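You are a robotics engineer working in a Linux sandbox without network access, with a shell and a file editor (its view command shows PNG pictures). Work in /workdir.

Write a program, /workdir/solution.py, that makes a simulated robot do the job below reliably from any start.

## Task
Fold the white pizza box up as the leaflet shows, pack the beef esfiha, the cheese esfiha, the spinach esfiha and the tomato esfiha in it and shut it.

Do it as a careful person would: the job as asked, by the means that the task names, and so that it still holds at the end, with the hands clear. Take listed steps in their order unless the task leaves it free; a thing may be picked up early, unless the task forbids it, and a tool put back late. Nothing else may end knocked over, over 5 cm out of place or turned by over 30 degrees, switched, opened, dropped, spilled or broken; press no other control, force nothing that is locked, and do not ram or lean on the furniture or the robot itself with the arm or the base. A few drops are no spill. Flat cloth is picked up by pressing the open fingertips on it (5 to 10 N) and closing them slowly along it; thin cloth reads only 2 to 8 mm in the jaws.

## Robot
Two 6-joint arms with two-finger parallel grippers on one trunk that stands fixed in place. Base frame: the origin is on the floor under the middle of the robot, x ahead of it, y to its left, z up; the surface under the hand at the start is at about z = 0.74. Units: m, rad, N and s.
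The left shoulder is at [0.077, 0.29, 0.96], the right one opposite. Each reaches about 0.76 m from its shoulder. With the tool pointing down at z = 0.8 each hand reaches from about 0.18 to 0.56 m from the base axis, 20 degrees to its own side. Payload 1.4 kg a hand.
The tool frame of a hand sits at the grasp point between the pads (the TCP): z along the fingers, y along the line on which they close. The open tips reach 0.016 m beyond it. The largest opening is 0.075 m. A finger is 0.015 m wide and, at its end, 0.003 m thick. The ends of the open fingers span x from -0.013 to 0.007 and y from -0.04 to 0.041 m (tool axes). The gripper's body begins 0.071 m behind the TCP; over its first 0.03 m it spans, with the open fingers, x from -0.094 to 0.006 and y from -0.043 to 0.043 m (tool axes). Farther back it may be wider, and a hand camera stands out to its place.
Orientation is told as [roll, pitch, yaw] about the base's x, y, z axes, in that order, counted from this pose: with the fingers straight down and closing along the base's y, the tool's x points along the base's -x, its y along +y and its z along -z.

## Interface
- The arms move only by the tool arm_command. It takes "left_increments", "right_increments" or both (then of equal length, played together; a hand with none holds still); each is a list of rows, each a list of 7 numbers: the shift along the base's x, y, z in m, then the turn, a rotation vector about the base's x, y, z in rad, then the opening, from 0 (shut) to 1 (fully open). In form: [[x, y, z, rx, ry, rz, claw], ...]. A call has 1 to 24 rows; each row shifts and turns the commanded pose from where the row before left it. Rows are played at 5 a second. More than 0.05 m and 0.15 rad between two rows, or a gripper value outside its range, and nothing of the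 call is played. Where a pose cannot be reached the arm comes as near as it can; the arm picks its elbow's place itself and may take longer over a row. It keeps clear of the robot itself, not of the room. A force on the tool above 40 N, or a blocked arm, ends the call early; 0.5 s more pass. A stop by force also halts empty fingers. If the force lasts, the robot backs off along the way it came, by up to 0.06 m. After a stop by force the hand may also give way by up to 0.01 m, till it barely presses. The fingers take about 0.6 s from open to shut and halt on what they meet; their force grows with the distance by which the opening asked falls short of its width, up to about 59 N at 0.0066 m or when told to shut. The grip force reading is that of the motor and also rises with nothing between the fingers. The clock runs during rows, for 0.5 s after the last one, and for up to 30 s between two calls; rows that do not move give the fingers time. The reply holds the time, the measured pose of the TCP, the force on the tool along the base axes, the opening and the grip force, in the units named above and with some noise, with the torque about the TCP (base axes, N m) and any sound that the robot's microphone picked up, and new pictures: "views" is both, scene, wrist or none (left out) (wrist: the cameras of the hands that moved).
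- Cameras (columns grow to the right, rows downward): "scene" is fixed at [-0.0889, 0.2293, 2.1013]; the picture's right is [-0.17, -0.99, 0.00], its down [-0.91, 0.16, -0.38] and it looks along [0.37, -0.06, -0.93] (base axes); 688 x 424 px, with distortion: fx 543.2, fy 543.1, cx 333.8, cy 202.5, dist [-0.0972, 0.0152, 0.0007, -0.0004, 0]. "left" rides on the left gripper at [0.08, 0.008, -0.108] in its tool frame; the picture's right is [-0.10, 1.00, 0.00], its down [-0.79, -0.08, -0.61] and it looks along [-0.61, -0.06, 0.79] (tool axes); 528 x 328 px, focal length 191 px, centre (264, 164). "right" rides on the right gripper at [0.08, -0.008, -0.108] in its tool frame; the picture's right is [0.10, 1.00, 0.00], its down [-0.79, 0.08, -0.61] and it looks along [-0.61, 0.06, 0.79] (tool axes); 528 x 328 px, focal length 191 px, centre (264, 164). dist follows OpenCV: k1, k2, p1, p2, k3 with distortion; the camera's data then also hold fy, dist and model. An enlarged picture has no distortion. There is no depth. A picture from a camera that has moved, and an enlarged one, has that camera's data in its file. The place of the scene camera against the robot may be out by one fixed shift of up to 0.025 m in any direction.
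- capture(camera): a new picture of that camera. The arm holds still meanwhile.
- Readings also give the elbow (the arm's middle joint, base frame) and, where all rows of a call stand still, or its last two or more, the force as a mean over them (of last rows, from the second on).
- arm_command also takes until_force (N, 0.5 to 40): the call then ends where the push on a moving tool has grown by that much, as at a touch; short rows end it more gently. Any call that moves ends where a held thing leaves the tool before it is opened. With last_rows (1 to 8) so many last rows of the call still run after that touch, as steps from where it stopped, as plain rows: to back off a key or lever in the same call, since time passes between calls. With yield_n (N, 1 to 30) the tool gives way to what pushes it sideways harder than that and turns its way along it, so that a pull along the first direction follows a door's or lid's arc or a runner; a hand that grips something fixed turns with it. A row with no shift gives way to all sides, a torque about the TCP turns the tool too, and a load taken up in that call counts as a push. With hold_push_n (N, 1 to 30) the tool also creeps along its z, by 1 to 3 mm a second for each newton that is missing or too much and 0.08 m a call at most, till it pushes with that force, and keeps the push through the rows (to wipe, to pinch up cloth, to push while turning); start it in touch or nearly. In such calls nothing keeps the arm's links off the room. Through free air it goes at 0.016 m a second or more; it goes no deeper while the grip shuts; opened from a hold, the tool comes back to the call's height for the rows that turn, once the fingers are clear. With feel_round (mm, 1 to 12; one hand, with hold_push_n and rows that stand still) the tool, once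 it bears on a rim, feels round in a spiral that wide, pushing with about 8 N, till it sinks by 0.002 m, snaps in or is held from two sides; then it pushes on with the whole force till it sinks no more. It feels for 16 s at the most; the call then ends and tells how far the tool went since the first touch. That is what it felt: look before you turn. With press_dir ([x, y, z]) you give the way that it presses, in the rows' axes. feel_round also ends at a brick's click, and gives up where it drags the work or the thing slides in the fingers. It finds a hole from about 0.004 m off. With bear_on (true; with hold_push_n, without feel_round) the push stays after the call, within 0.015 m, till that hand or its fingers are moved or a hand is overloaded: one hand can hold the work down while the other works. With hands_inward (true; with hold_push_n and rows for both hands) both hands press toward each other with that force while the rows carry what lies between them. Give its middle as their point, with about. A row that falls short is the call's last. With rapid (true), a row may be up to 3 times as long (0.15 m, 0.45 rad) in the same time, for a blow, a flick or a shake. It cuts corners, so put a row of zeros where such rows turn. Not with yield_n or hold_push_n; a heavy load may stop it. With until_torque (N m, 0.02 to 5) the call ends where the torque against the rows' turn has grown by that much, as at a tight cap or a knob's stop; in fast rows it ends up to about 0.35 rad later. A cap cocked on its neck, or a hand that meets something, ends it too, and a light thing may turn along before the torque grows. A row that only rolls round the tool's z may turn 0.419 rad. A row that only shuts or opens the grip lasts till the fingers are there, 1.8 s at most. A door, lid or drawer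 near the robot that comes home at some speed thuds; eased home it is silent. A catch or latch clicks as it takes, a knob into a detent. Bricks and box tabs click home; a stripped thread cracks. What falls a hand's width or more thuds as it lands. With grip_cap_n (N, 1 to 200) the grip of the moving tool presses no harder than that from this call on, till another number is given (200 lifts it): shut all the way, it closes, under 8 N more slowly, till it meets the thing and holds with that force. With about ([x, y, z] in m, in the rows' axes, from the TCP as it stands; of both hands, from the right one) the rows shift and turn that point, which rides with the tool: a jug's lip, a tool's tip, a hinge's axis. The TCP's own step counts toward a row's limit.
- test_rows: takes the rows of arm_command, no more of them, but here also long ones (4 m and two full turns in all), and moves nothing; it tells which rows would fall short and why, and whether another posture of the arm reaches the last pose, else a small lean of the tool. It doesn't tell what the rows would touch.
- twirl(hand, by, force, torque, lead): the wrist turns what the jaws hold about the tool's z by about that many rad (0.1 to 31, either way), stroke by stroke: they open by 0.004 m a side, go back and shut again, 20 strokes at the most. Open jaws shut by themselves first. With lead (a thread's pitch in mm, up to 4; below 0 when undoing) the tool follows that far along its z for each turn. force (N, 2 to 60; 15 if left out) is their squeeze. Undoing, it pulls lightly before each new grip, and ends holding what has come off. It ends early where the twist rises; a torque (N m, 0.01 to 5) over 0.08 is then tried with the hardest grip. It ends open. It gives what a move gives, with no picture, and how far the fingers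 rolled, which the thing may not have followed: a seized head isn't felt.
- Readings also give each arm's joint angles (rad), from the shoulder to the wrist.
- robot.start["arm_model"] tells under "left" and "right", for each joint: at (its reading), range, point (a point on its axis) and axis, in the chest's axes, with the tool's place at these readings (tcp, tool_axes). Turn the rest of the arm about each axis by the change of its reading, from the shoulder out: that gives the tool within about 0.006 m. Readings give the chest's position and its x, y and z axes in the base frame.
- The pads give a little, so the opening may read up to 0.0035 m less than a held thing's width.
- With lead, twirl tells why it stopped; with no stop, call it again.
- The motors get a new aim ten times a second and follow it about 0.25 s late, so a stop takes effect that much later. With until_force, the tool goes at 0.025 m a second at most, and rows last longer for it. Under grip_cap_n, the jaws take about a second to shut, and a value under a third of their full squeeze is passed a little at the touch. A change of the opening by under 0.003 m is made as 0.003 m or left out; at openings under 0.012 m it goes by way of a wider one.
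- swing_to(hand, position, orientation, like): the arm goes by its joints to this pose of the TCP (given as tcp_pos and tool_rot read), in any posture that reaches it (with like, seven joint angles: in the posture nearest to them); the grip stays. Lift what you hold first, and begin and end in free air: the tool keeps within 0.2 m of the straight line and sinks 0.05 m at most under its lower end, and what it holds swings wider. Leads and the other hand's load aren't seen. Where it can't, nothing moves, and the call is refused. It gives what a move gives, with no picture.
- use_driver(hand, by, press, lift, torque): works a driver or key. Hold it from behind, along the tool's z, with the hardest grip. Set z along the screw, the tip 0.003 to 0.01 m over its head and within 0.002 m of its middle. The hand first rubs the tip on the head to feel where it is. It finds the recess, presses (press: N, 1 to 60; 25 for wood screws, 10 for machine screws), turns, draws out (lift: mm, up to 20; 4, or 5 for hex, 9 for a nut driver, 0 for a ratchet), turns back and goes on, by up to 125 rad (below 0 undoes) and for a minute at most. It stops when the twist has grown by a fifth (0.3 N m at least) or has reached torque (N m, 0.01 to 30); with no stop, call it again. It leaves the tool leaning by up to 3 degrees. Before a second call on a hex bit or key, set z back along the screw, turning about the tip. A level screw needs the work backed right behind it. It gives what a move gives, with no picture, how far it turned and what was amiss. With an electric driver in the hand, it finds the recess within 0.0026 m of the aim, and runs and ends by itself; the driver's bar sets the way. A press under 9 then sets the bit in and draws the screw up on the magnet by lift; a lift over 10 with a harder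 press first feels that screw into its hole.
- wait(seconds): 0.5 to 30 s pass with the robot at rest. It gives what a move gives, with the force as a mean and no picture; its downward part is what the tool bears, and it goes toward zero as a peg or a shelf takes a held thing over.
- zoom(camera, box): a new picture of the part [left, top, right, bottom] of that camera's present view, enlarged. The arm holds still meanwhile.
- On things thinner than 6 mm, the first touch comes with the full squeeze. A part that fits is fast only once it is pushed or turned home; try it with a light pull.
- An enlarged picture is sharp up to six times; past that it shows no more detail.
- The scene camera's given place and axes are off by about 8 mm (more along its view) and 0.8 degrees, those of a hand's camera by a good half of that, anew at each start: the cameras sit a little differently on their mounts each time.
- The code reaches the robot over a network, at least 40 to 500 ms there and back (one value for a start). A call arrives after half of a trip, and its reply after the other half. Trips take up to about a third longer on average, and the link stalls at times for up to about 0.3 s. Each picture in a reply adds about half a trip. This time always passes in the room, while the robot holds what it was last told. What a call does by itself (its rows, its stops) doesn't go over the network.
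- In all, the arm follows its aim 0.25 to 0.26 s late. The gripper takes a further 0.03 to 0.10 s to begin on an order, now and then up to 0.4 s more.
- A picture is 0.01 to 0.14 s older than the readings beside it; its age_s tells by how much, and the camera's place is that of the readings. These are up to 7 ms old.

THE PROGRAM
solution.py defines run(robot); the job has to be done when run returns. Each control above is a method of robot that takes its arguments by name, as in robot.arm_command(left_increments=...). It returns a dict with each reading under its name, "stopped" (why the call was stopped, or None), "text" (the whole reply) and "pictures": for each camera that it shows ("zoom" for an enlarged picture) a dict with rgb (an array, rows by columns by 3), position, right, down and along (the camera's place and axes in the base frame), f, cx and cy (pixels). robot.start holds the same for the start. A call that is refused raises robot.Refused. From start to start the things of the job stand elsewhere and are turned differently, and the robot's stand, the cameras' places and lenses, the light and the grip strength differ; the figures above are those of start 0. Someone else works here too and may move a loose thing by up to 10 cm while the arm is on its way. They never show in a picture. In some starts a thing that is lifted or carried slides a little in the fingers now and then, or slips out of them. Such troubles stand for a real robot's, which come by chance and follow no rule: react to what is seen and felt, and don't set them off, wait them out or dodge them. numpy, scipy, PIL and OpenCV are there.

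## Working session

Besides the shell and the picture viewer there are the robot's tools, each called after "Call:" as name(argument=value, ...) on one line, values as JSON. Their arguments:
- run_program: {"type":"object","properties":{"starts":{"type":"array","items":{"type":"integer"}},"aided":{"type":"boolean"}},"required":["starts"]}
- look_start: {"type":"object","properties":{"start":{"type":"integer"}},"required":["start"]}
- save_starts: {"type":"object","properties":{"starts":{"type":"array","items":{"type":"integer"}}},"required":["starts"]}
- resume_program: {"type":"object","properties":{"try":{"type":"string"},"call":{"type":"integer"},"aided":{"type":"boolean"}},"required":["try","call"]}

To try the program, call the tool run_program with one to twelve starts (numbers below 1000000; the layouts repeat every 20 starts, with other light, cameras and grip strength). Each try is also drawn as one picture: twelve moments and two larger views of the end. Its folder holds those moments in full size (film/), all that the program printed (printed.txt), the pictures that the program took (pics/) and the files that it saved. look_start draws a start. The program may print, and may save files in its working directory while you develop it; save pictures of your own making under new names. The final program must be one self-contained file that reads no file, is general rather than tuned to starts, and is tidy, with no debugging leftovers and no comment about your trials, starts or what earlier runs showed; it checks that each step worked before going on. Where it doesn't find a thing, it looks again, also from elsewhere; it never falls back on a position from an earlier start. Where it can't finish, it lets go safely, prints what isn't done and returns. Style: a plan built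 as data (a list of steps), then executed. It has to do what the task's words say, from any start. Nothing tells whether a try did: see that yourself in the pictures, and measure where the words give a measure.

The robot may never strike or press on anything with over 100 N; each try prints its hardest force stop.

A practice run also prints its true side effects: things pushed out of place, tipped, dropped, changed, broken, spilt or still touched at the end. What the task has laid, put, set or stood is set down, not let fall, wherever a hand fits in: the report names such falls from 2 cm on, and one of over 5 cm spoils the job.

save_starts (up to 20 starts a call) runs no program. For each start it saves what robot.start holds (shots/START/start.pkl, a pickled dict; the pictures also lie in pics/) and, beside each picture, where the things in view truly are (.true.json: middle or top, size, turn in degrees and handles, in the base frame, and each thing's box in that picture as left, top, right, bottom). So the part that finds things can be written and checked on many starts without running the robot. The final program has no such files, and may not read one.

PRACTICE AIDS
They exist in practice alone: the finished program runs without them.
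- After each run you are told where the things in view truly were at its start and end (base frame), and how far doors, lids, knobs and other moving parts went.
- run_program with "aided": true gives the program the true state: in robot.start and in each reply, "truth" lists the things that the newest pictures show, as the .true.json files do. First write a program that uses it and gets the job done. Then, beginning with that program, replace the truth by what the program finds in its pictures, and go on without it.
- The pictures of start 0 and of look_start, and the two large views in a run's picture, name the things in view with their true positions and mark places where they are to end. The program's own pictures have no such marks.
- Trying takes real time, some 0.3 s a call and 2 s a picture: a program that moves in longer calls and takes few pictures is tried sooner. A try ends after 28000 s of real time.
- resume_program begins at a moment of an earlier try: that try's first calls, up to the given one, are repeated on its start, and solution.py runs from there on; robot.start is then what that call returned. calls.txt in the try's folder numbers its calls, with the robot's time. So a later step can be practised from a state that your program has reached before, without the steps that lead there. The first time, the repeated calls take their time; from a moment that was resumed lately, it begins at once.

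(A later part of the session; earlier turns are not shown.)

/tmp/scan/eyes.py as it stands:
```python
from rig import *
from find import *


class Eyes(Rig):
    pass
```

```bash
cd /workdir/dev; sed -n 1,290p job.py
```

```text
from eyes import *

CREASE = .34
HOPELESS = 30
BRACE = vec(.55, .55, 0)
FLAT = pose(p=UP * CARD / 2)
AHEAD = vec(0, -1, 0)
SPOTS = np.c_[grid((.042, -.042), (.044, -.04)), [CARD] * 4]
INSIDE = (-.055, -.025, 0, .025, .055)


def lowest_tip(R):
    """The corner of the fingertip that comes down first."""
    return TIP + np.clip(-R[..., 2, :1] * .05, -.006, .006) * vec(1, 0, 0)


def edgewise(heading, flip):
    """A hand that lies in the flat card's plane, pointing this way, with a finger on either face."""
    return spin(UP, heading) @ np.c_[(0, 1, 0), UP, (1, 0, 0)] @ spin(UP, 180 * flip)


def free_edge(name, states):
    """In each state, in the box's axes: the middle of a panel's free edge, the way out to it and the way in which it folds."""
    _, hinge, axis, outline = PANELS[name]
    out = np.cross(UP, axis)
    T = np.array([panel_poses(FLAT, state)[name] for state in states])
    reach = ((outline - hinge[:2]) @ out[:2]).max() - (.003 if name == 'inner' else 0)
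    return apply(T, hinge + out * reach), T[:, :3, :3] @ out, T[:, :3, 2]


def outer_face(name, states, reach):
    """In each state, in the box's axes: the place on a panel's outer face this far from its hinge, the way in which it folds and the way out along it."""
    _, hinge, axis, _ = PANELS[name]
    T = np.array([panel_poses(FLAT, state)[name] for state in states])
    along = T[:, :3, :3] @ np.cross(UP, axis)
    return apply(T, hinge - UP * CARD / 2) + along * np.reshape(reach, (-1, 1)), T[:, :3, 2], along


class Grasp:
    """Ways to set a hand across a hinge of the flat card: a place along it, either way round, tilted across it and along it."""

    def __init__(self, name, along, flip, wedge, lean):
        self.name, self.along, self.flip, self.wedge, self.lean = name, *(np.asarray(a)[..., None] for a in (along, flip, wedge, lean))
        self.axis = PANELS[name][2]
        self.out = np.cross(UP, self.axis)

    def attitude(self, wedge, lean=None):
        return spin(self.axis, -wedge) @ spin(self.out, self.lean if lean is None else lean) @ np.c_[-self.axis, self.out, -UP] @ spin(UP, 180 * self.flip)

    def finger(self, outward):
        """The point of a fingertip that lies this far outward from the middle of the jaws."""
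        return lowest_tip(self.attitude(self.wedge)) + ((1 - 2 * self.flip) * outward)[..., None] * vec(0, 1, 0)

    def pushing(self, states, depth, outward=WIDE / 2, wedge=None):
        """Poses in which a fingertip, so deep past the panel's edge, holds it in these states: the outer finger's pad, or the inner one's back."""
        wedge = self.wedge if wedge is None else wedge
        edge, radial, normal = free_edge(self.name, states)
        angle = np.degrees(np.arctan2(radial[:, 2], radial @ self.out) + 1) % 360 - np.degrees(1)
        face = spin(self.axis, np.maximum(angle, 90 - wedge + 11 * (outward <= 0))) @ self.out
        tips = edge - normal * CARD / 2 - np.asarray(depth)[..., None] * face + self.along[..., None] * self.axis
        return placed(self.attitude(wedge), self.finger(outward), tips)

    def level(self):
        return Grasp(self.name, *(a[..., 0] for a in (self.along, self.flip, self.wedge, 0 * self.lean)))


class Hands(Eyes):
    """What the hands can do with the card."""

    def __init__(self, robot):
        super().__init__(robot)
        self.chance, self.failures, self.set_down = np.random.default_rng(0), 0, set()

    def waver(self, n):
        """Chance additions to the cost of n ways, so that a step that has failed is not tried in just the same way again."""
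        return self.chance.random(n) * min(self.failures, 3) * .4

    def holds(self, h, us, vs, force):
        """The ways in which a hand can press on the card where it lies on the table, with their cost."""
        spots = grid(us, vs)
        at = apply(self.world.base, np.c_[spots, np.full(len(spots), CARD / 2)])
        heading = self.heading(h, at.mean(0))
        g = grid(np.arange(-105, 106, 35), (0, 12, 24, 34, 42, 50), (-75, -50, -25, 0, 25, 50, 75))
        g = g[(g[:, 1] > 0) | (g[:, 2] == 0)]
        R = down(heading + g[:, 0], g[:, 1], heading + g[:, 2])
        T = placed(R, lowest_tip(R), at[:, None]).reshape(-1, 4, 4)
        off_middle = (((spots - spots.mean(0)) / (np.ptp(spots, axis=0) / 2)) ** 2).sum(1)
        cost = ((g[:, 1] / 70) ** 2 + (.1 * off_middle + squeeze(at[:, 0] - self.near - .01, .005))[:, None]).ravel()
        cost += squeeze(self.world.chain[h].solve(T)[1], .015)
        keep = np.argsort(cost)[:2500]
        S = self.stance(h, T[keep], 0, force)
        cost = cost[keep] + squeeze(S.reach, .015) / 2 + squeeze(S.body, .012)
        keep = np.argsort(cost)[:1200]
        return S.part(keep), cost[keep]

    def pair(self, h, paths, cost, grip, us, vs, states, push=NONE):
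        """Picks one of a working hand's paths, and a pose for the other hand to hold the card down meanwhile, in line with the push."""
        push = self.world.base[:3, :3] @ push
        forces = np.outer(np.arange(paths.shape[1]) < 2, push)
        S = self.stance(h, paths, grip, forces)
        cost = cost + self.waver(len(cost)) + squeeze(S.reach.min(1), .012) + squeeze(np.minimum(S.body.min(1), self.stance(h, paths[:, 0], grip, -UP * 8).body + .006), .01)
        cost += squeeze(S.gap_to_things(cKDTree(self.others()), tips=1).min(1), .015)
        if push.any():
            J = self.world.chain[h].jacobian(S.q[:, 0], apply(paths[:, 0], TIP) - unit(push) * WIDE / 2)[:, :3]
            lift = (J * J[:, 2:] * (1 / STIFFNESS + FLEX)).sum(-1)
            cost += np.maximum(lift @ unit(push) / lift[:, 2], 0) ** 2
        best = HOPELESS, 0, None
        if cost.min() > HOPELESS:
            return best
        holds, hold_cost = self.holds(other(h), us, vs, -UP * 24 - push * BRACE)
        cloud, crowding = self.cloud(*states), np.full(len(hold_cost), np.nan)
        for i in np.argsort(cost)[:25]:
            total = cost[i] + hold_cost + np.cross(apply(holds.T, TIP) - apply(paths[i, 0], TIP), push)[:, 2] ** 2 + np.nan_to_num(crowding)
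            for some in np.array_split(np.argsort(total), 12):
                if total[some[0]] > best[0] - .03:
                    break
                total[some] += squeeze(holds.part(some).gap_to_arm(S.part(i)), .02)
                new = some[np.isnan(crowding[some]) & (total[some] < best[0])]
                crowding[new] = squeeze(holds.part(new).gap_to_things(cloud), .012)
                total[new] += crowding[new]
                best = min(best, (total[some].min(), i, holds.T[some[total[some].argmin()]]), key=lambda plan: plan[0])
        return best

    def footing(self, grasp):
        """For each way to take a flat panel's edge: whether the finger has the table under it, and whether it has room beside the table."""
        edge = free_edge(grasp.name, [{}])[0] + grasp.along * grasp.axis
        x = apply(self.world.base, edge[:, None] + grid((-.012, .012), (-.012, .012)) @ np.array([grasp.axis, grasp.out]))[..., 0]
        return x.min(1) > self.near + .003, x.max(1) < self.near - .003

    def feel(self, h, T, point, level=TABLE):
        """Lowers a point of the hand onto a level surface to learn how high the hand truly is."""
        W, ch = self.world, self.world.chain[h]
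        lever = ch.jacobian(ch.solve(T)[0], apply(T, point))[2] ** 2
        give, flex = (lever / STIFFNESS).sum(), lever @ FLEX
        T = moved(T, UP * (level + .003 - apply(T, point)[2]))
        for depth in np.arange(0, .014 + 14 * give, max(4 * give, .001)):
            self.go(h, T, force=-UP * depth / give)
            at, read = apply(W.tool(h), point), self.last[h + '_force'][2]
            borne = ((at[2] - level - .003 + depth) / give + read) / 2
            if depth and (borne > 6 and read < 2 * borne - 4 or read > 12):
                too_high = at[2] + max(borne, read) * flex - level
                self.trace('felt', h, point, vec(depth / give, borne, too_high * 1000))
                return W.touched(h, at, too_high, .0005 + 2.5 * flex)
        raise Trouble('the table is not where it was seen')

    def begin(self, h, T, grip, hold, force):
        """Brings a hand to where it starts its work, and has the other one press the card down."""
        self.travel(**{other(h): (moved(hold, UP * .015), 0), h: (T, grip)})
        self.see(h)
        self.hold(other(h), hold, force)
        self.see(h)

    def hold(self, h, T, force):
        self.feel(h, T, lowest_tip(T[:3, :3]), TABLE + CARD)
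        self.play({h: [(T, None, -UP * force * share) for share in (.2, .4, .6, .8, .9, 1)]})
        self.holding[h] = -UP * force, BRACE

    def local(self, h):
        """The true pose of a tool in the box's axes."""
        return inv(self.in_world(np.eye(4))) @ self.tool(h)

    def let_go(self, h, away=UP * .015):
        T, push = self.goal[h], self.push[h]
        self.holding.pop(h, None)
        self.play({h: [(T, None, push * share) for share in (.6, .3, 0)] + [(moved(T, away), None, NONE)]})

    def path(self, poses, forces=NONE, grips=None):
        """Poses and forces, given in the box's axes, as a path to play."""
        poses = self.in_world(poses.reshape(-1, 4, 4))
        return list(zip(poses, np.broadcast_to(grips, len(poses)), np.broadcast_to(forces, (len(poses), 3)) @ self.world.base[:3, :3].T))

    def work(self, h, poses, forces=NONE, grips=None, **kw):
        """Takes a hand through poses and forces given in the box's axes, while the holding hand leans against it."""
        paths = {h: self.path(poses, forces, grips)}
        if other(h) in self.holding:
            force, share = self.holding[other(h)]
            paths[other(h)] = [(self.goal[other(h)], None, force - push * share) for _, _, push in paths[h]]
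        self.play(paths, **kw)

    def prise(self, h, grasp, states, push, lever):
        """Lifts a flat panel: one corner of a fingertip raises its cut edge a little by friction, and the other corner is rolled under it."""
        edge, radial, normal = free_edge(grasp.name, states)
        edge, side = edge - normal * CARD / 2 + grasp.along * grasp.axis, np.sign(grasp.lean)
        corner = TIP + (1 - 2 * grasp.flip) * vec(side[0] * .006, WIDE / 2, 0)
        lifts = np.maximum(CREASE / lever - push * radial[:, 2], 0)

        def poses(at, lean, yaw):
            return placed(spin(UP, side * yaw) @ grasp.attitude(grasp.wedge, side * lean), corner, at)

        def where():
            return apply(self.local(h), corner)
        outside, full = poses(edge[0] + grasp.out * .007, 0, 8)[0], abs(grasp.lean[0])
        self.work(h, moved(outside, UP * .008))
        self.feel(h, self.in_world(outside), corner + (1 - 2 * grasp.flip) * vec(0, .003, 0))
        self.work(h, moved(outside, UP * .0007 - np.outer((0, 3, 7, 7, 7, 7, 7, 7), grasp.out / 1000)), np.outer((0, 0, 0, .2, .4, .6, .8, 1), -grasp.out * push) - UP)
        self.trace('in', h, corner, '')
        legs = [(edge[0] + UP * z, [0], [8], lifts[0] * share) for z, share in ((.003, .2), (.0045, .3), (.005, .3))]
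        legs += [(edge[0] + UP * .005, full * vec(.3, .65, 1, 1, 1), [8, 8, 8, 2, -4], lifts[0] * .3)]
        legs += [(at, [full], [-4], lift) for at, lift in zip(edge[1:], lifts[1:])]
        lag = 0
        for at, lean, yaw, lift in legs:
            self.work(h, poses(at + UP * lag, vec(*lean), vec(*yaw)), UP * lift - grasp.out * push)
            miss = where() - at
            self.trace('prise', h, corner, np.round(miss * 1000, 1))
            lag = np.clip(lag - .8 * miss[2], -.006, .015)
            if miss @ grasp.out < -.02:
                self.work(h, poses(at + UP * .03, full, 0))
                raise Trouble('the edge slipped off the finger')

    def scoop(self, h, grasp, states, push, lever):
        """Lifts a flat panel that overhangs the table, with a finger's pad under its edge."""
        poses, radial = grasp.level().pushing(states, .009), free_edge(grasp.name, states)[1]
        lifts = np.maximum(CREASE / lever - push * radial[:, 2], 0)
        self.work(h, moved(poses[0], np.outer((10, 10, 3, 0, 0, 0, 0, 0), grasp.out / 1000) + np.outer((.02, 0, 0, 0, 0, 0, 0, 0), UP)), np.outer((0, 0, 0, .2, .4, .6, .8, 1), -grasp.out * push))
        self.work(h, poses, np.outer(lifts, UP) - grasp.out * push)
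        self.trace('scoop', h, TIP, np.round((self.local(h) - poses[-1])[:3, 3] * 1000))

    def trace(self, *a):
        pass


class Job(Hands):
    def fold_over(self, name, most, dwell, alongs, vs, hands):
        """Gets under a flat panel's edge and holds the panel so far over, and for so long, that it springs back to upright."""
        W, lever = self.world, np.ptp(PANELS[name][3][:, 0])
        flat, g = W.angles[name] < 10, grid(alongs, (0, 1), (5, 10, 15), (-15, 15))
        on_table, overhangs = self.footing(Grasp(name, *g.T))
        cost = .3 * (g[:, 0] / .1) ** 2 + ((g[:, 2] - 12) / 20) ** 2 + HOPELESS * (flat & ~on_table & ~overhangs)
        g[:, 2] += 12 * overhangs
        angles = np.linspace(max(W.angles[name] - 8, 12), most, 24)
        states = [{name: a} for a in angles]
        depth, grips = np.interp(angles, (12, 45), (.005, lever / 4)), np.interp(angles, (30, 90), (WIDE, .026))
        ways = Grasp(name, *g.T)
        first = ways.level().pushing([{}] if flat else states[:1], 0 if flat else depth[0])
        paths = self.in_world(np.concatenate([first, ways.pushing(states, depth, grips / 2)[:, [0, 5, 10, 15, 20, 23]]], 1))
        plans = [(*self.pair(h, paths, cost, .05, ways.out[0] * vec(-.005, .01, .025), vs, states[12::5], -ways.out * 13 * flat), h) for h in hands]
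        cost, i, hold, h = min(plans, key=lambda plan: plan[0])
        yield cost
        self.trace('plan', None, None, (h, [round(float(p[0]), 2) for p in plans], g[i] * (1000, 1, 1, 1), apply(inv(W.base) @ hold, TIP)[:2] * 1000))
        grasp, cracking = Grasp(name, *g[i]), [{name: a} for a in (0, 11, 17, 24, 31, 37)]
        self.begin(h, moved(paths[i, 0], W.base[:3, :3] @ grasp.out * .008 + UP * .035), WIDE, hold, 26)
        if flat:
            (self.scoop if overhangs[i] else self.prise)(h, grasp, cracking, 13, lever)
            self.work(h, moved(self.local(h), np.outer((0, 0, 0, .012), grasp.out)), np.outer((.6, .3, 0, 0), -grasp.out * 13))
        _, radial, normal = free_edge(name, states)
        poses = grasp.pushing(states, depth, grips / 2)
        forces = normal * np.interp(angles - angles[0], (0, 18), (0, 1))[:, None] * np.interp(angles, (130, 150), (7, 11))[:, None]
        forces -= radial * np.interp(angles, (12, 20, 60), (0, 4, 0))[:, None] * flat
        self.work(h, moved(poses[0], grasp.out * .01 - UP * .002))
        self.work(h, poses, forces, grips)
        self.trace('over', h, grasp.finger(vec(grips[-1] / 2))[0], '')
        self.call('wait', seconds=dwell)
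        self.trace('over', h, grasp.finger(vec(grips[-1] / 2))[0], '')
        back = np.flatnonzero(angles > 62)[::-1]
        self.work(h, poses[back], forces[back] * np.linspace(1, 0, len(back))[:, None], grips[back])
        self.work(h, moved(poses[back[-1]], UP * .035))
        self.let_go(other(h))
        W.doubt(**{k: (-16, 8) for k in FOLDS if PANELS[k][0] == name})

    def raise_side(self, name):
        return self.fold_over(name, 150, 8, (-.05, -.025, 0, .025, .05), (-.06, -.03, 0, .03, .06), HANDS)

    def crease_wing(self, name):
        return self.fold_over(name, 160, 1, np.sign(PANELS[name][1][0]) * vec(.025, .01, -.01, -.03), (.175, .19, .205, .22, .24), ['left'])

    def slide(self, target):
        """Takes the box by a standing wall and slides it to a new place."""
        W, grasps, cost = self.world, [], []
        g = grid((0, 1), (-.04, 0, .04), (-40, -20, 0, 20, 40))
        for name in self.standing():
            R = Grasp(name, *g.T[[1, 0]], 0 * g[:, 0], g[:, 2]).attitude(np.zeros((len(g), 1)))[:, 0]
            middle, inward, _ = outer_face(name, [W.angles], .023)
            grasps += list(placed(R, TIP, middle + inward * (.005 if name == 'front' else .0015) + g[:, 1:2] * PANELS[name][2]))
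            cost += list((g[:, 2] / 60) ** 2 + (g[:, 1] / .1) ** 2)
        grasps, cloud = np.array(grasps), self.cloud(leave=('front', 'top', 'inner', 'sideN', 'sideF'))
        paths, best = self.in_world(self.way_to(target) @ grasps[:, None]), (np.inf,)
        for h in HANDS:
            S = self.stance(h, np.concatenate([paths, moved(paths[:, [0, -1]], UP * .05)], 1), .04)
            total = cost + squeeze(S.reach.min(1), .02) + squeeze(S.body.min(1), .02) + squeeze(S.gap_to_things(cKDTree(self.others())).min(1), .015)
            total += squeeze(self.stance(h, paths[:, 0], .04).gap_to_things(cloud), .008) + self.waver(len(total))
            best = min(best, (total.min(), total.argmin(), h))
        cost, i, h = best
        yield cost
        wall = self.standing()[i // len(g)]
        self.trace('plan', None, None, (round(cost, 2), h, wall, g[i % len(g)]))
        self.travel(**{other(h): (PARK[other(h)], None), h: (moved(paths[i, 0], UP * .045), .04)})
        self.see(h)
        self.work(h, grasps[[i] * 2])
        self.work(h, grasps[[i] * 6], grips=0, grip_cap_n=25)
        self.trace('pinched', h, TIP, self.last[h + '_opening'] * 1000)
```

```bash
cd /workdir/dev; sed -n 291,560p job.py
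```

```text
        held = inv(self.tool(h)) @ W.base
        self.play({h: [(moved(T, UP * .003), None, NONE) for T in paths[i]] + [(paths[i, -1], None, NONE)]}, step=.012, turn=.06)
        now = self.tool(h) @ held
        W.base = box_pose(*now[:2, 3], np.arctan2(now[1, 0], now[0, 0]))
        self.play({h: [(paths[i, -1], .04, NONE)] * 3 + [(moved(paths[i, -1], UP * .05), None, NONE)]}, grip_cap_n=200)
        W.doubt(**{wall: (max(W.angles[wall], 84), 4)})

    def standing(self):
        return [name for name in ('sideN', 'sideF', 'front') if self.world.angles[name] > 65]

    def way_to(self, target):
        """Five poses from the box's place to another, in its own axes."""
        shift, shares = inv(self.world.base) @ target, np.linspace(0, 1, 5)
        return pose(rot(np.outer(shares, rotvec(shift[:3, :3]))), np.outer(shares, shift[:3, 3]))

    def pack(self, name):
        """Lifts an esfiha with a light grip and sets it down in a free corner of the box."""
        h, lift, yaws, tilts = 'right', UP * .065, np.arange(-100, 101, 10), np.arange(0, 41, 8)
        there = [at for k, at in self.food.items() if k != name and self.in_box(k)]
        spots = apply(self.in_world(np.eye(4)), SPOTS)
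        spot = spots[np.argmax([min([np.linalg.norm(at - taken) for taken in there] + [.07]) for at in spots])]

        def around(at, yaw, tilt):
            yaw = yaw + self.heading(h, at)
            return placed(down(yaw, tilt, yaw), TIP - UP * .005, at + UP * .009)

        def costs(at, opening):
            T = around(at, yaws, tilts[:, None])
            S = self.stance(h, np.array([T, moved(T, lift)]), opening)
            cost = squeeze(S.own.min(0), .015) + squeeze(S.gap_to_things(self.cloud(leave=[name])).min(0), .008)
            return cost + (yaws / 200) ** 2 + (tilts[:, None] / 80) ** 2
        put_cost = costs(spot, .064)
        yield put_cost.min()
        self.look_for_food(name)
        for _ in range(5):
            was, g = self.food[name], grid(tilts, yaws, yaws)
            opening = .066 if self.in_box(name) else WIDE
            cost = (costs(was, opening)[:, :, None] + put_cost[:, None]).ravel() + ((g[:, 1] - g[:, 2]) / 200) ** 2 + self.waver(len(g))
            best = np.argsort(cost)[:60]
            arcs = np.stack([around(was + (spot - was) * t + lift, g[best, 1:] @ (1 - t, t), g[best, 0]) for t in np.linspace(0, 1, 9)], 1)
            cost = cost[best] + squeeze(self.stance(h, arcs, .055).own.min(1), .012)
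            self.trace('plan', None, None, (g[best[cost.argmin()]], round(cost.min(), 2)))
            if cost.min() > HOPELESS / 2:
                raise Trouble('the fingers do not get round it')
            arc = arcs[cost.argmin()]
            self.travel(right=(moved(arc[0], -UP * .01), opening))
            if name not in self.food_in(self.picture(h)):
                self.look_for_food(name)
            elif np.linalg.norm(self.food[name] - was) < .012:
                self.trace('shift', None, None, (self.food[name] - was) * 1000)
                return self.carry(h, name, moved(arc[0], self.food[name] - was - lift), arc, moved(arc[-1], -lift - UP * .001))
        raise Trouble('it is not where it was')

    def carry(self, h, name, pick, arc, put):
        self.play({h: [(moved(pick, UP * z), None, NONE) for z in (.03, .01, 0, 0)]})
        self.play({h: [(pick, 0, NONE)] * 10}, grip_cap_n=4)
        self.trace('gripped', h, TIP, (self.last[h + '_opening'] * 1000, self.last[h + '_finger_force']))
        for leg in (moved(pick, UP * vec([.004])), moved(pick, UP * vec([.03], [.065])), arc[1:], moved(put, UP * vec([.03], [.012], [.004], [0], [0])), []):
            if not .04 < self.last[h + '_opening'] < .062:
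                raise Trouble('it is not in the fingers')
            self.carrying = pick, put
            self.play({h: [(T, None, NONE) for T in leg]}, step=.02, turn=.1, carrying=True)
            self.trace('carry', h, TIP, (self.last[h + '_opening'] * 1000, self.last[h + '_finger_force']))
        self.play({h: [(put, .064, NONE)] * 4})
        self.carrying, self.food[name] = (), apply(put, TIP) * (1, 1, 0) + UP * FOOD_FLOOR
        self.set_down.add(name)
        self.play({h: [(moved(put, UP * .07), None, NONE)]}, grip_cap_n=200)

    def in_box(self, name):
        return np.abs(apply(inv(self.world.base), self.food[name])[:2]).max() < .075

    def twist(self, name, tip, heading, leans, firsts, lasts, rest, us, vs, ends={}):
        """Pinches a panel and twists it past its angle of rest, while the folds that carry it go to their ends. A lesser twist is held for longer."""
        W, (parent, hinge, axis, _) = self.world, PANELS[name]

        def poses(ways, shares, ends=ends, back=False):
            flip, lean, first, last = ways.T
            first = np.full(len(ways), rest) if back else first + W.angles[name]
            carrier = np.array([panel_poses(FLAT, {**W.angles, **{k: W.angles[k] + (a - W.angles[k]) * t for k, a in ends.items()}})[parent] for t in shares])
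            turn = turn_about(hinge, axis, np.radians(first[:, None] + np.outer(last - first, shares)))
            return carrier @ turn @ placed(edgewise(heading + lean, flip), TIP, vec(*tip, 0))[:, None]
        g, shares, away = grid((0, 1), leans, firsts, lasts), np.linspace(0, 1, 7), pose(p=-UP * .05)
        paths = self.in_world(np.concatenate([poses(g, [0]) @ away, poses(g, [0], back=True) @ away, poses(g, shares)], 1))
        cost = (g[:, 1] / 50) ** 2 + ((g[:, 2] - firsts[0]) / 40) ** 2 + (lasts[0] - g[:, 3]) / 25
        cost += squeeze(self.stance('left', self.in_world(poses(g, shares, {})), .003).gap_to_things(self.cloud(leave=[name] + [parent] * (parent != 'lid')), .045).min(1), .003)
        plans = [(*self.pair(h, paths, cost, .003, us, vs, [{name: lasts[0]}]), h) for h in HANDS]
        cost, i, hold, h = min(plans, key=lambda plan: plan[0])
        yield cost
        self.trace('plan', None, None, (h, [round(float(p[0]), 2) for p in plans], g[i], apply(inv(W.base) @ hold, TIP)[:2] * 1000))
        path, back = poses(g[i:i + 1], np.linspace(0, 1, 15))[0], poses(g[i:i + 1], np.linspace(1, 0, 7), back=True)[0]
        swing = apply(panel_poses(FLAT, W.angles)[name], vec(*tip, 0)) - apply(path[0], TIP)
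        over, grip = moved(path[0], swing / 2), .034 + np.linalg.norm(swing)
        self.begin(h, self.in_world(over @ away), grip, hold, 18)
        self.work(h, np.array([over, path[0], path[0], path[0]]), grips=(grip, .012, 0, 0))
        self.trace('pinched', h, TIP, self.last[h + '_opening'] * 1000)
        self.work(h, path)
        self.call('wait', seconds=2.5 + .6 * float(lasts[0] - g[i, 3]))
        self.trace('twisted', h, TIP, '')
        self.work(h, back)
        self.work(h, back[-1], grips=.025)
        self.work(h, back[-1] @ away)
        self.let_go(other(h))
        W.doubt(**{k: (None, 5) for k in lineage(parent)})

    def fold_ear(self, name):
        W, (s, end) = self.world, np.sign(PANELS[name][1][:2])
        vs = [-.055, 0, .055] + [-.175, -.125] * bool(W.angles['front'] < 10) + [.19, .25] * bool(W.angles['lid'] + W.angles['back'] < 10)
        return self.twist(name, (s * .118, end * .128), 90 + s * 90, (-24, -12, 0, 12, 24), (-10, 5, 20, 35), (164, 158, 151, 144), 90, (-.055, 0, .055), vs)

    def crease_flap(self):
        return self.twist('flap', (0, .343), -90, (-45, -30, -15, 0, 15, 30, 45), (0,), (130, 123, 115), 68, INSIDE, INSIDE, {'back': 15})

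    def raise_lid(self):
        """Prises up the end of the lid and takes it up until the back wall stands."""
        W, h = self.world, 'left'
        # back, lid, flap, tilt of the hand (degrees), depth (mm), push on the face and toward the box (N)
        rise = vec((1, .5, 0, 25, 4, .5, 5), (1.5, 1, 0, 42, 7, .5, 4), (3, 2.5, 0, 42, 18, 1, 3), (8, 7, 1, 42, 22, 1.5, 0), (20, 10, 1, 42, 22, 1.5, 0),
                   (35, 9, 1, 42, 22, 1.5, 0), (50, 9, 1, 40, 22, 1.5, 0), (65, 9, 1, 38, 22, 1.5, 0), (80, 9, 1, 35, 22, 1.5, 0), (90, 15, 2, 35, 22, 2, 0),
                   (90, 30, 2, 35, 22, 2, 0))
        states = [dict(zip(('back', 'lid', 'flap'), row)) for row in rise]
        g = grid((-.04, 0, .04), (0, 1), (5, 10, 15), (-15, 15))
        ways = Grasp('flap', *g.T)
        paths = self.in_world(np.concatenate([ways.level().pushing([{}], 0), ways.pushing(states, rise[:, 4] / 1000, wedge=rise[:, 3])], 1))
        cost = .3 * (g[:, 0] / .1) ** 2 + ((g[:, 2] - 12) / 20) ** 2 + HOPELESS * ~self.footing(ways)[0]
        cost, i, hold = self.pair(h, paths, cost, WIDE, INSIDE, INSIDE, states[-3:], -ways.out * 6)
        yield cost
        self.trace('plan', None, None, (cost, g[i] * (1000, 1, 1, 1), apply(inv(W.base) @ hold, TIP)[:2] * 1000))
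        grasp = Grasp('flap', *g[i])
        self.begin(h, moved(paths[i, 0], W.base[:3, :3] @ grasp.out * .008 + UP * .035), WIDE, hold, 22)
        self.prise(h, grasp, [{}], 8, .27)
        poses = grasp.pushing(states, rise[:, 4] / 1000, wedge=rise[:, 3])
        forces = free_edge('flap', states)[2] * rise[:, 5:6] - np.outer(rise[:, 6], grasp.out)
        for k in range(len(poses)):
            self.work(h, poses[k], forces[k])
            self.trace('rise', h, TIP, np.round((self.local(h) - poses[k])[1:3, 3] * 1000))
        self.work(h, np.r_[poses[:4:-1], moved(poses[5], vec((0, .03, 0), (0, .09, .04)))])
        self.let_go(other(h))
        W.doubt(flap=(None, 3))

    def roll_front(self):
        """Raises the front wall and rolls its end over the ears with one finger, then pinches the double wall till its tabs take."""
        W, h = self.world, 'right'
        # front, top, inner, tilt of the hand (degrees), depth or opening (mm), push on the face and toward the box (N)
        rise = vec((3, 2, 1, 25, 4, 1, 7), (4, 3, 2, 42, 7, 1, 6), (8, 6, 5, 42, 18, 1.5, 5), (14, 8, 7, 42, 20, 3.5, 1), (25, 8, 7, 42, 20, 3.5, 0),
                   (40, 7, 6, 40, 20, 3, 0), (55, 5, 5, 35, 20, 3, 0), (70, 5, 5, 28, 20, 3, 0), (90, 6, 6, 20, 18, 4, 0))
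        roll = vec((40, 0, 0, 30, 52, 0, 0), (65, 3, 3, 30, 52, 2, 0), (90, 6, 6, 28, 52, 4, 0), (91, 20, 10, 26, 52, 7, 0), (91, 40, 8, 24, 54, 6, 0),
                   (91, 60, 8, 22, 56, 6, 0), (91, 80, 8, 20, 56, 6, 0), (90, 90, 15, 16, 52, 7, 0), (90, 90, 30, 10, 44, 7, 0), (90, 90, 45, 4, 36, 6, 0),
                   (90, 90, 60, 0, 27, 4, 0), (90, 90, 75, 0, 18, 2, 0), (90, 90, 90, 0, 10, 0, 0))

        def states(table):
            return [dict(zip(('front', 'top', 'inner'), row)) for row in table]

        def forces(table):
            return free_edge('inner', states(table))[2] * table[:, 5:6] + np.outer(table[:, 6], (0, 1, 0))

        def rising(grasp):
            return grasp.pushing(states(rise), rise[:, 4] / 1000, wedge=rise[:, 3])

        def rolling(flip, lean):
            depth = np.interp(np.arange(-len(roll), 0), (-5, -3, -1), (.012, .003, .004))
            return Grasp('inner', 0 * flip, flip, 0 * flip, lean).pushing(states(roll), depth, -roll[:, 4] / 2000 - .002 * (roll[:, 3] > 12), roll[:, 3])
        flat, g = W.angles['front'] < 25, grid((-.02, 0, .02), (0, 1), (5, 10, 15), (-15, 15), (-20, -10, 0, 10, 20))
        roll[:, :3] = np.maximum(roll[:, :3], [min(W.angles[name], 75) for name in ('front', 'top', 'inner')])
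        ways = Grasp('inner', *g.T[:4])
        paths = [ways.level().pushing([{}], 0), rising(ways)[:, [1, 5, 8]]] * int(flat) + [rolling(g[:, 1], g[:, 4])[:, ::2]]
        paths = self.in_world(np.concatenate(paths, 1))
        cost = .3 * (g[:, 0] / .1) ** 2 + ((g[:, 2] - 12) / 20) ** 2 + (g[:, 4] / 40) ** 2 + HOPELESS * (flat & ~self.footing(ways)[0])
        cost, i, hold = self.pair(h, paths, cost, .05, (-.05, -.025, 0, .025, .05), (0, .02, .04, .06), states(roll)[2::4], -ways.out * 10)
        yield cost
        self.trace('plan', None, None, (cost, g[i] * (1000, 1, 1, 1, 1), apply(inv(W.base) @ hold, TIP)[:2] * 1000))
        grasp = Grasp('inner', *g[i, :4])
        self.begin(h, moved(paths[i, 0], W.base[:3, :3] @ grasp.out * (.008 if flat else .05) + UP * .035), WIDE, hold, 26)
        if flat:
            self.prise(h, grasp, [{}], 10, .1)
            poses = rising(grasp)
            for k in range(len(poses)):
                self.work(h, poses[k], forces(rise)[k])
                self.trace('rise', h, TIP, np.round((self.local(h) - poses[k])[1:3, 3] * 1000))
            self.work(h, np.r_[poses[:4:-1], moved(poses[5], vec((0, -.02, 0), (0, -.09, 0)))])
        poses = rolling(g[i, 1], g[i, 4])
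        self.work(h, moved(poses[0], grasp.out * .05), grips=roll[0, 4] / 1000)
        for k in range(len(poses)):
            self.work(h, poses[k], forces(roll)[k], roll[k, 4] / 1000)
            self.trace('roll', h, TIP, (np.round((self.local(h) - poses[k])[1:3, 3] * 1000), self.last[h + '_opening'], self.last[h + '_finger_force']))
            if np.abs((self.local(h) - poses[k])[1:3, 3]).max() > .018:
                raise Trouble('the wall does not roll over')
        self.latch(h, poses[-1])
        self.work(h, poses[-1], grips=.03, grip_cap_n=200)
        self.work(h, moved(poses[-1], UP * .06))
        self.let_go(other(h))
        W.doubt(fearN=(90, 2), fearF=(90, 2), sideN=(90, 2), sideF=(90, 2))

    def latch(self, h, T):
        """Pinches the double wall, rocking to lift its tabs over the floor, then strokes it down with an ever lighter grip till both tabs click."""
        self.clicks = 0
        for rock in (0, 8, 14, 14):
            rocked = placed(spin((1, 0, 0), rock) @ T[:3, :3], TIP, apply(T, TIP))
            self.work(h, np.array([T] * 4 + [rocked] * 3 + [T] * 2), grips=0, grip_cap_n=200)
            self.trace('down', h, TIP, (rock, self.last[h + '_opening'] * 1000, self.last[h + '_finger_force']))
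            for cap in (32, 24, 17, 13, 10):
                if self.last[h + '_opening'] < .0115 and self.clicks < 2:
                    self.work(h, np.array([T] * 3), -UP * (10 if cap > 30 else 20), grip_cap_n=cap)
                    self.trace('down', h, TIP, (cap, self.last[h + '_opening'] * 1000, self.last[h + '_finger_force']))
            self.work(h, T)
            if self.clicks > 1:
                return
            self.work(h, np.array([T] * 3), grips=.018, grip_cap_n=200)

    def pointing(self, h, hinge, tips, tilts, grip, outward):
        """Poses that bring a fingertip to these places, the hand pointing inward across a hinge and leaning as suits the arm."""
        g = grid((0, 1), (-30, -20, -10, 0, 10, 20, 30))
        grasp = Grasp(hinge, 0 * g[:, 0], g[:, 0], 45 + 0 * g[:, 0], g[:, 1])
        poses = placed(grasp.attitude(tilts + 0 * g[:, :1]), grasp.finger(vec(outward)), tips)
        S = self.stance(h, self.in_world(np.concatenate([moved(poses[:, :1], grasp.out * .05), poses], 1)), grip)
        cost = (g[:, 1] / 30) ** 2 + squeeze(S.reach.min(1), .02) + squeeze(S.body.min(1), .02) + squeeze(S.gap_to_things(cKDTree(self.others()), 1).min(1), .02)
        return cost.min(), poses[cost.argmin()]

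    def shut(self):
        """The left hand brings the lid over and ends astride the back edge, while the right one backs the front wall."""
        W = self.world
        # back, lid, tilt of the hand (degrees), fingertip from the hinge (mm), push on the face and toward the hinge (N)
        over = vec((W.angles['back'], W.angles['lid'], 55, 165, 0, 0), (45, 10, 55, 165, .6, 0), (56, 12, 55, 160, .9, .3), (62, 13, 55, 125, 1.2, .6),
                   (68, 14, 55, 90, 1.8, .9), (74, 15, 55, 65, 2.5, 1.2), (84, 17, 52, 55, 3.2, 1), (90, 22, 50, 55, 4, 0), (90, 32, 47, 55, 5, 0),
                   (90, 45, 43, 55, 5, 0), (90, 58, 40, 55, 5, 0), (90, 68, 37, 55, 4.5, 0))
        tips, normal, along = outer_face('lid', [dict(back=a, lid=b) for a, b in over[:, :2]], over[:, 3] / 1000)
        cost, left = self.pointing('left', 'lid', tips, over[:, 2], .07, -.036)
        right = self.pointing('right', 'front', vec((0, -.0985, .028)), vec(45), 0, 0)[1][0]
        yield cost + self.pointing('right', 'front', vec((0, -.13, .11), (0, -.07, .11), (0, -.08, .04)), vec(40, 12, 14), .06, 0)[0]
        self.travel(right=(self.in_world(moved(right, AHEAD * .025 + UP * .01)), 0), left=(self.in_world(moved(left[0], -AHEAD * .05 - UP * .005)), .07))
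        self.see('right')
        self.work('right', moved(right, np.outer((.015, .005, .001), AHEAD)))
        self.holding['right'] = NONE, vec(.8, .8, 0)
        self.work('left', moved(left[0], np.outer((.05, .025), -AHEAD) - UP * .005))
        self.work('left', left, normal * over[:, 4:5] - along * over[:, 5:6], step=.012)
        self.trace('over', 'left', TIP, np.round((self.local('left') - left[-1])[1:3, 3] * 1000))
        self.let_go('right', W.base[:3, :3] @ AHEAD * .03)
        W.doubt(.003, 1, back=(90, 1), lid=(68, 4))
        self.tuck_flap()

    def tuck_flap(self):
        """With the left hand behind the back wall, the right one comes astride the lid's end: one finger bends the flap in, the other takes the lid down."""
        W, h = self.world, 'right'
        astride, push = inv(self.in_world(np.eye(4))) @ self.goal['left'], self.push['left'] @ W.base[:3, :3]
        self.work(h, moved(self.pointing(h, 'front', vec((0, -.13, .1)), vec(40), .06, 0)[1][0], vec((0, -.01, -.03), (0, 0, .015))), grips=.06)
        self.see(h)
        lid, flap = min(W.angles['lid'], 71), W.angles['flap']
        # lid, flap (degrees), outer fingertip from the flap's hinge and off its face (mm), push on the flap and on the lid (N)
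        tuck = vec((lid - 4, flap, 31, 14, 0, 0), (lid, flap, 31, 3, 0, 0), (73, 78, 31, 0, 1, 1), (73, 94, 31, 0, 3, 1), (73, 110, 30, 0, 4.5, 1), (77, 110, 30, 0, 4.5, 1.5),
                   (80.5, 107, 26, 0, 4, 1.5), (81.5, 94, 21, 0, 2, 1.5), (83, 90, 15, 22, 0, 1.5), (87, 90, 15, 24, 0, 3), (91, 90, 15, 24, 0, 4), (91, 90, 15, 24, 0, 7))
        states = [dict(back=90, lid=a, flap=b) for a, b in tuck[:, :2]]
        outer, normal, _ = outer_face('flap', states, tuck[:, 2] / 1000)
        inner, inward, _ = outer_face('lid', states, .152)
        outer, forces = outer - normal * tuck[:, 3:4] / 1000, normal * tuck[:, 4:5] + inward * tuck[:, 5:]
        span = inner - outer
        poses = self.pointing(h, 'front', (outer + inner) / 2, np.degrees(np.arctan2(span[:, 2], span[:, 1])), .05, 0)[1]
        lag = NONE
        for k, (T, force, grip) in enumerate(zip(poses, forces, np.linalg.norm(span, axis=1))):
            self.play({h: self.path(moved(T, lag), force, grip), 'left': self.path(astride, push * (k < 3) - force * (0, .8, 0))})
            miss = (self.local(h) - T)[:3, 3]
            self.trace('tuck', 'right', TIP, (np.round(miss[1:] * 1000), round(grip * 1000)))
            lag = np.clip(lag - miss * (0, .7, .7), (0, -.01, -.005), (0, .015, .005))
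        self.let_go('left', W.base[:3, :3] @ vec(0, .02, .04))
        self.trace('home', 'right', TIP, '')
        self.let_go(h, UP * .05)
        self.trace('home', 'right', TIP, '')
```

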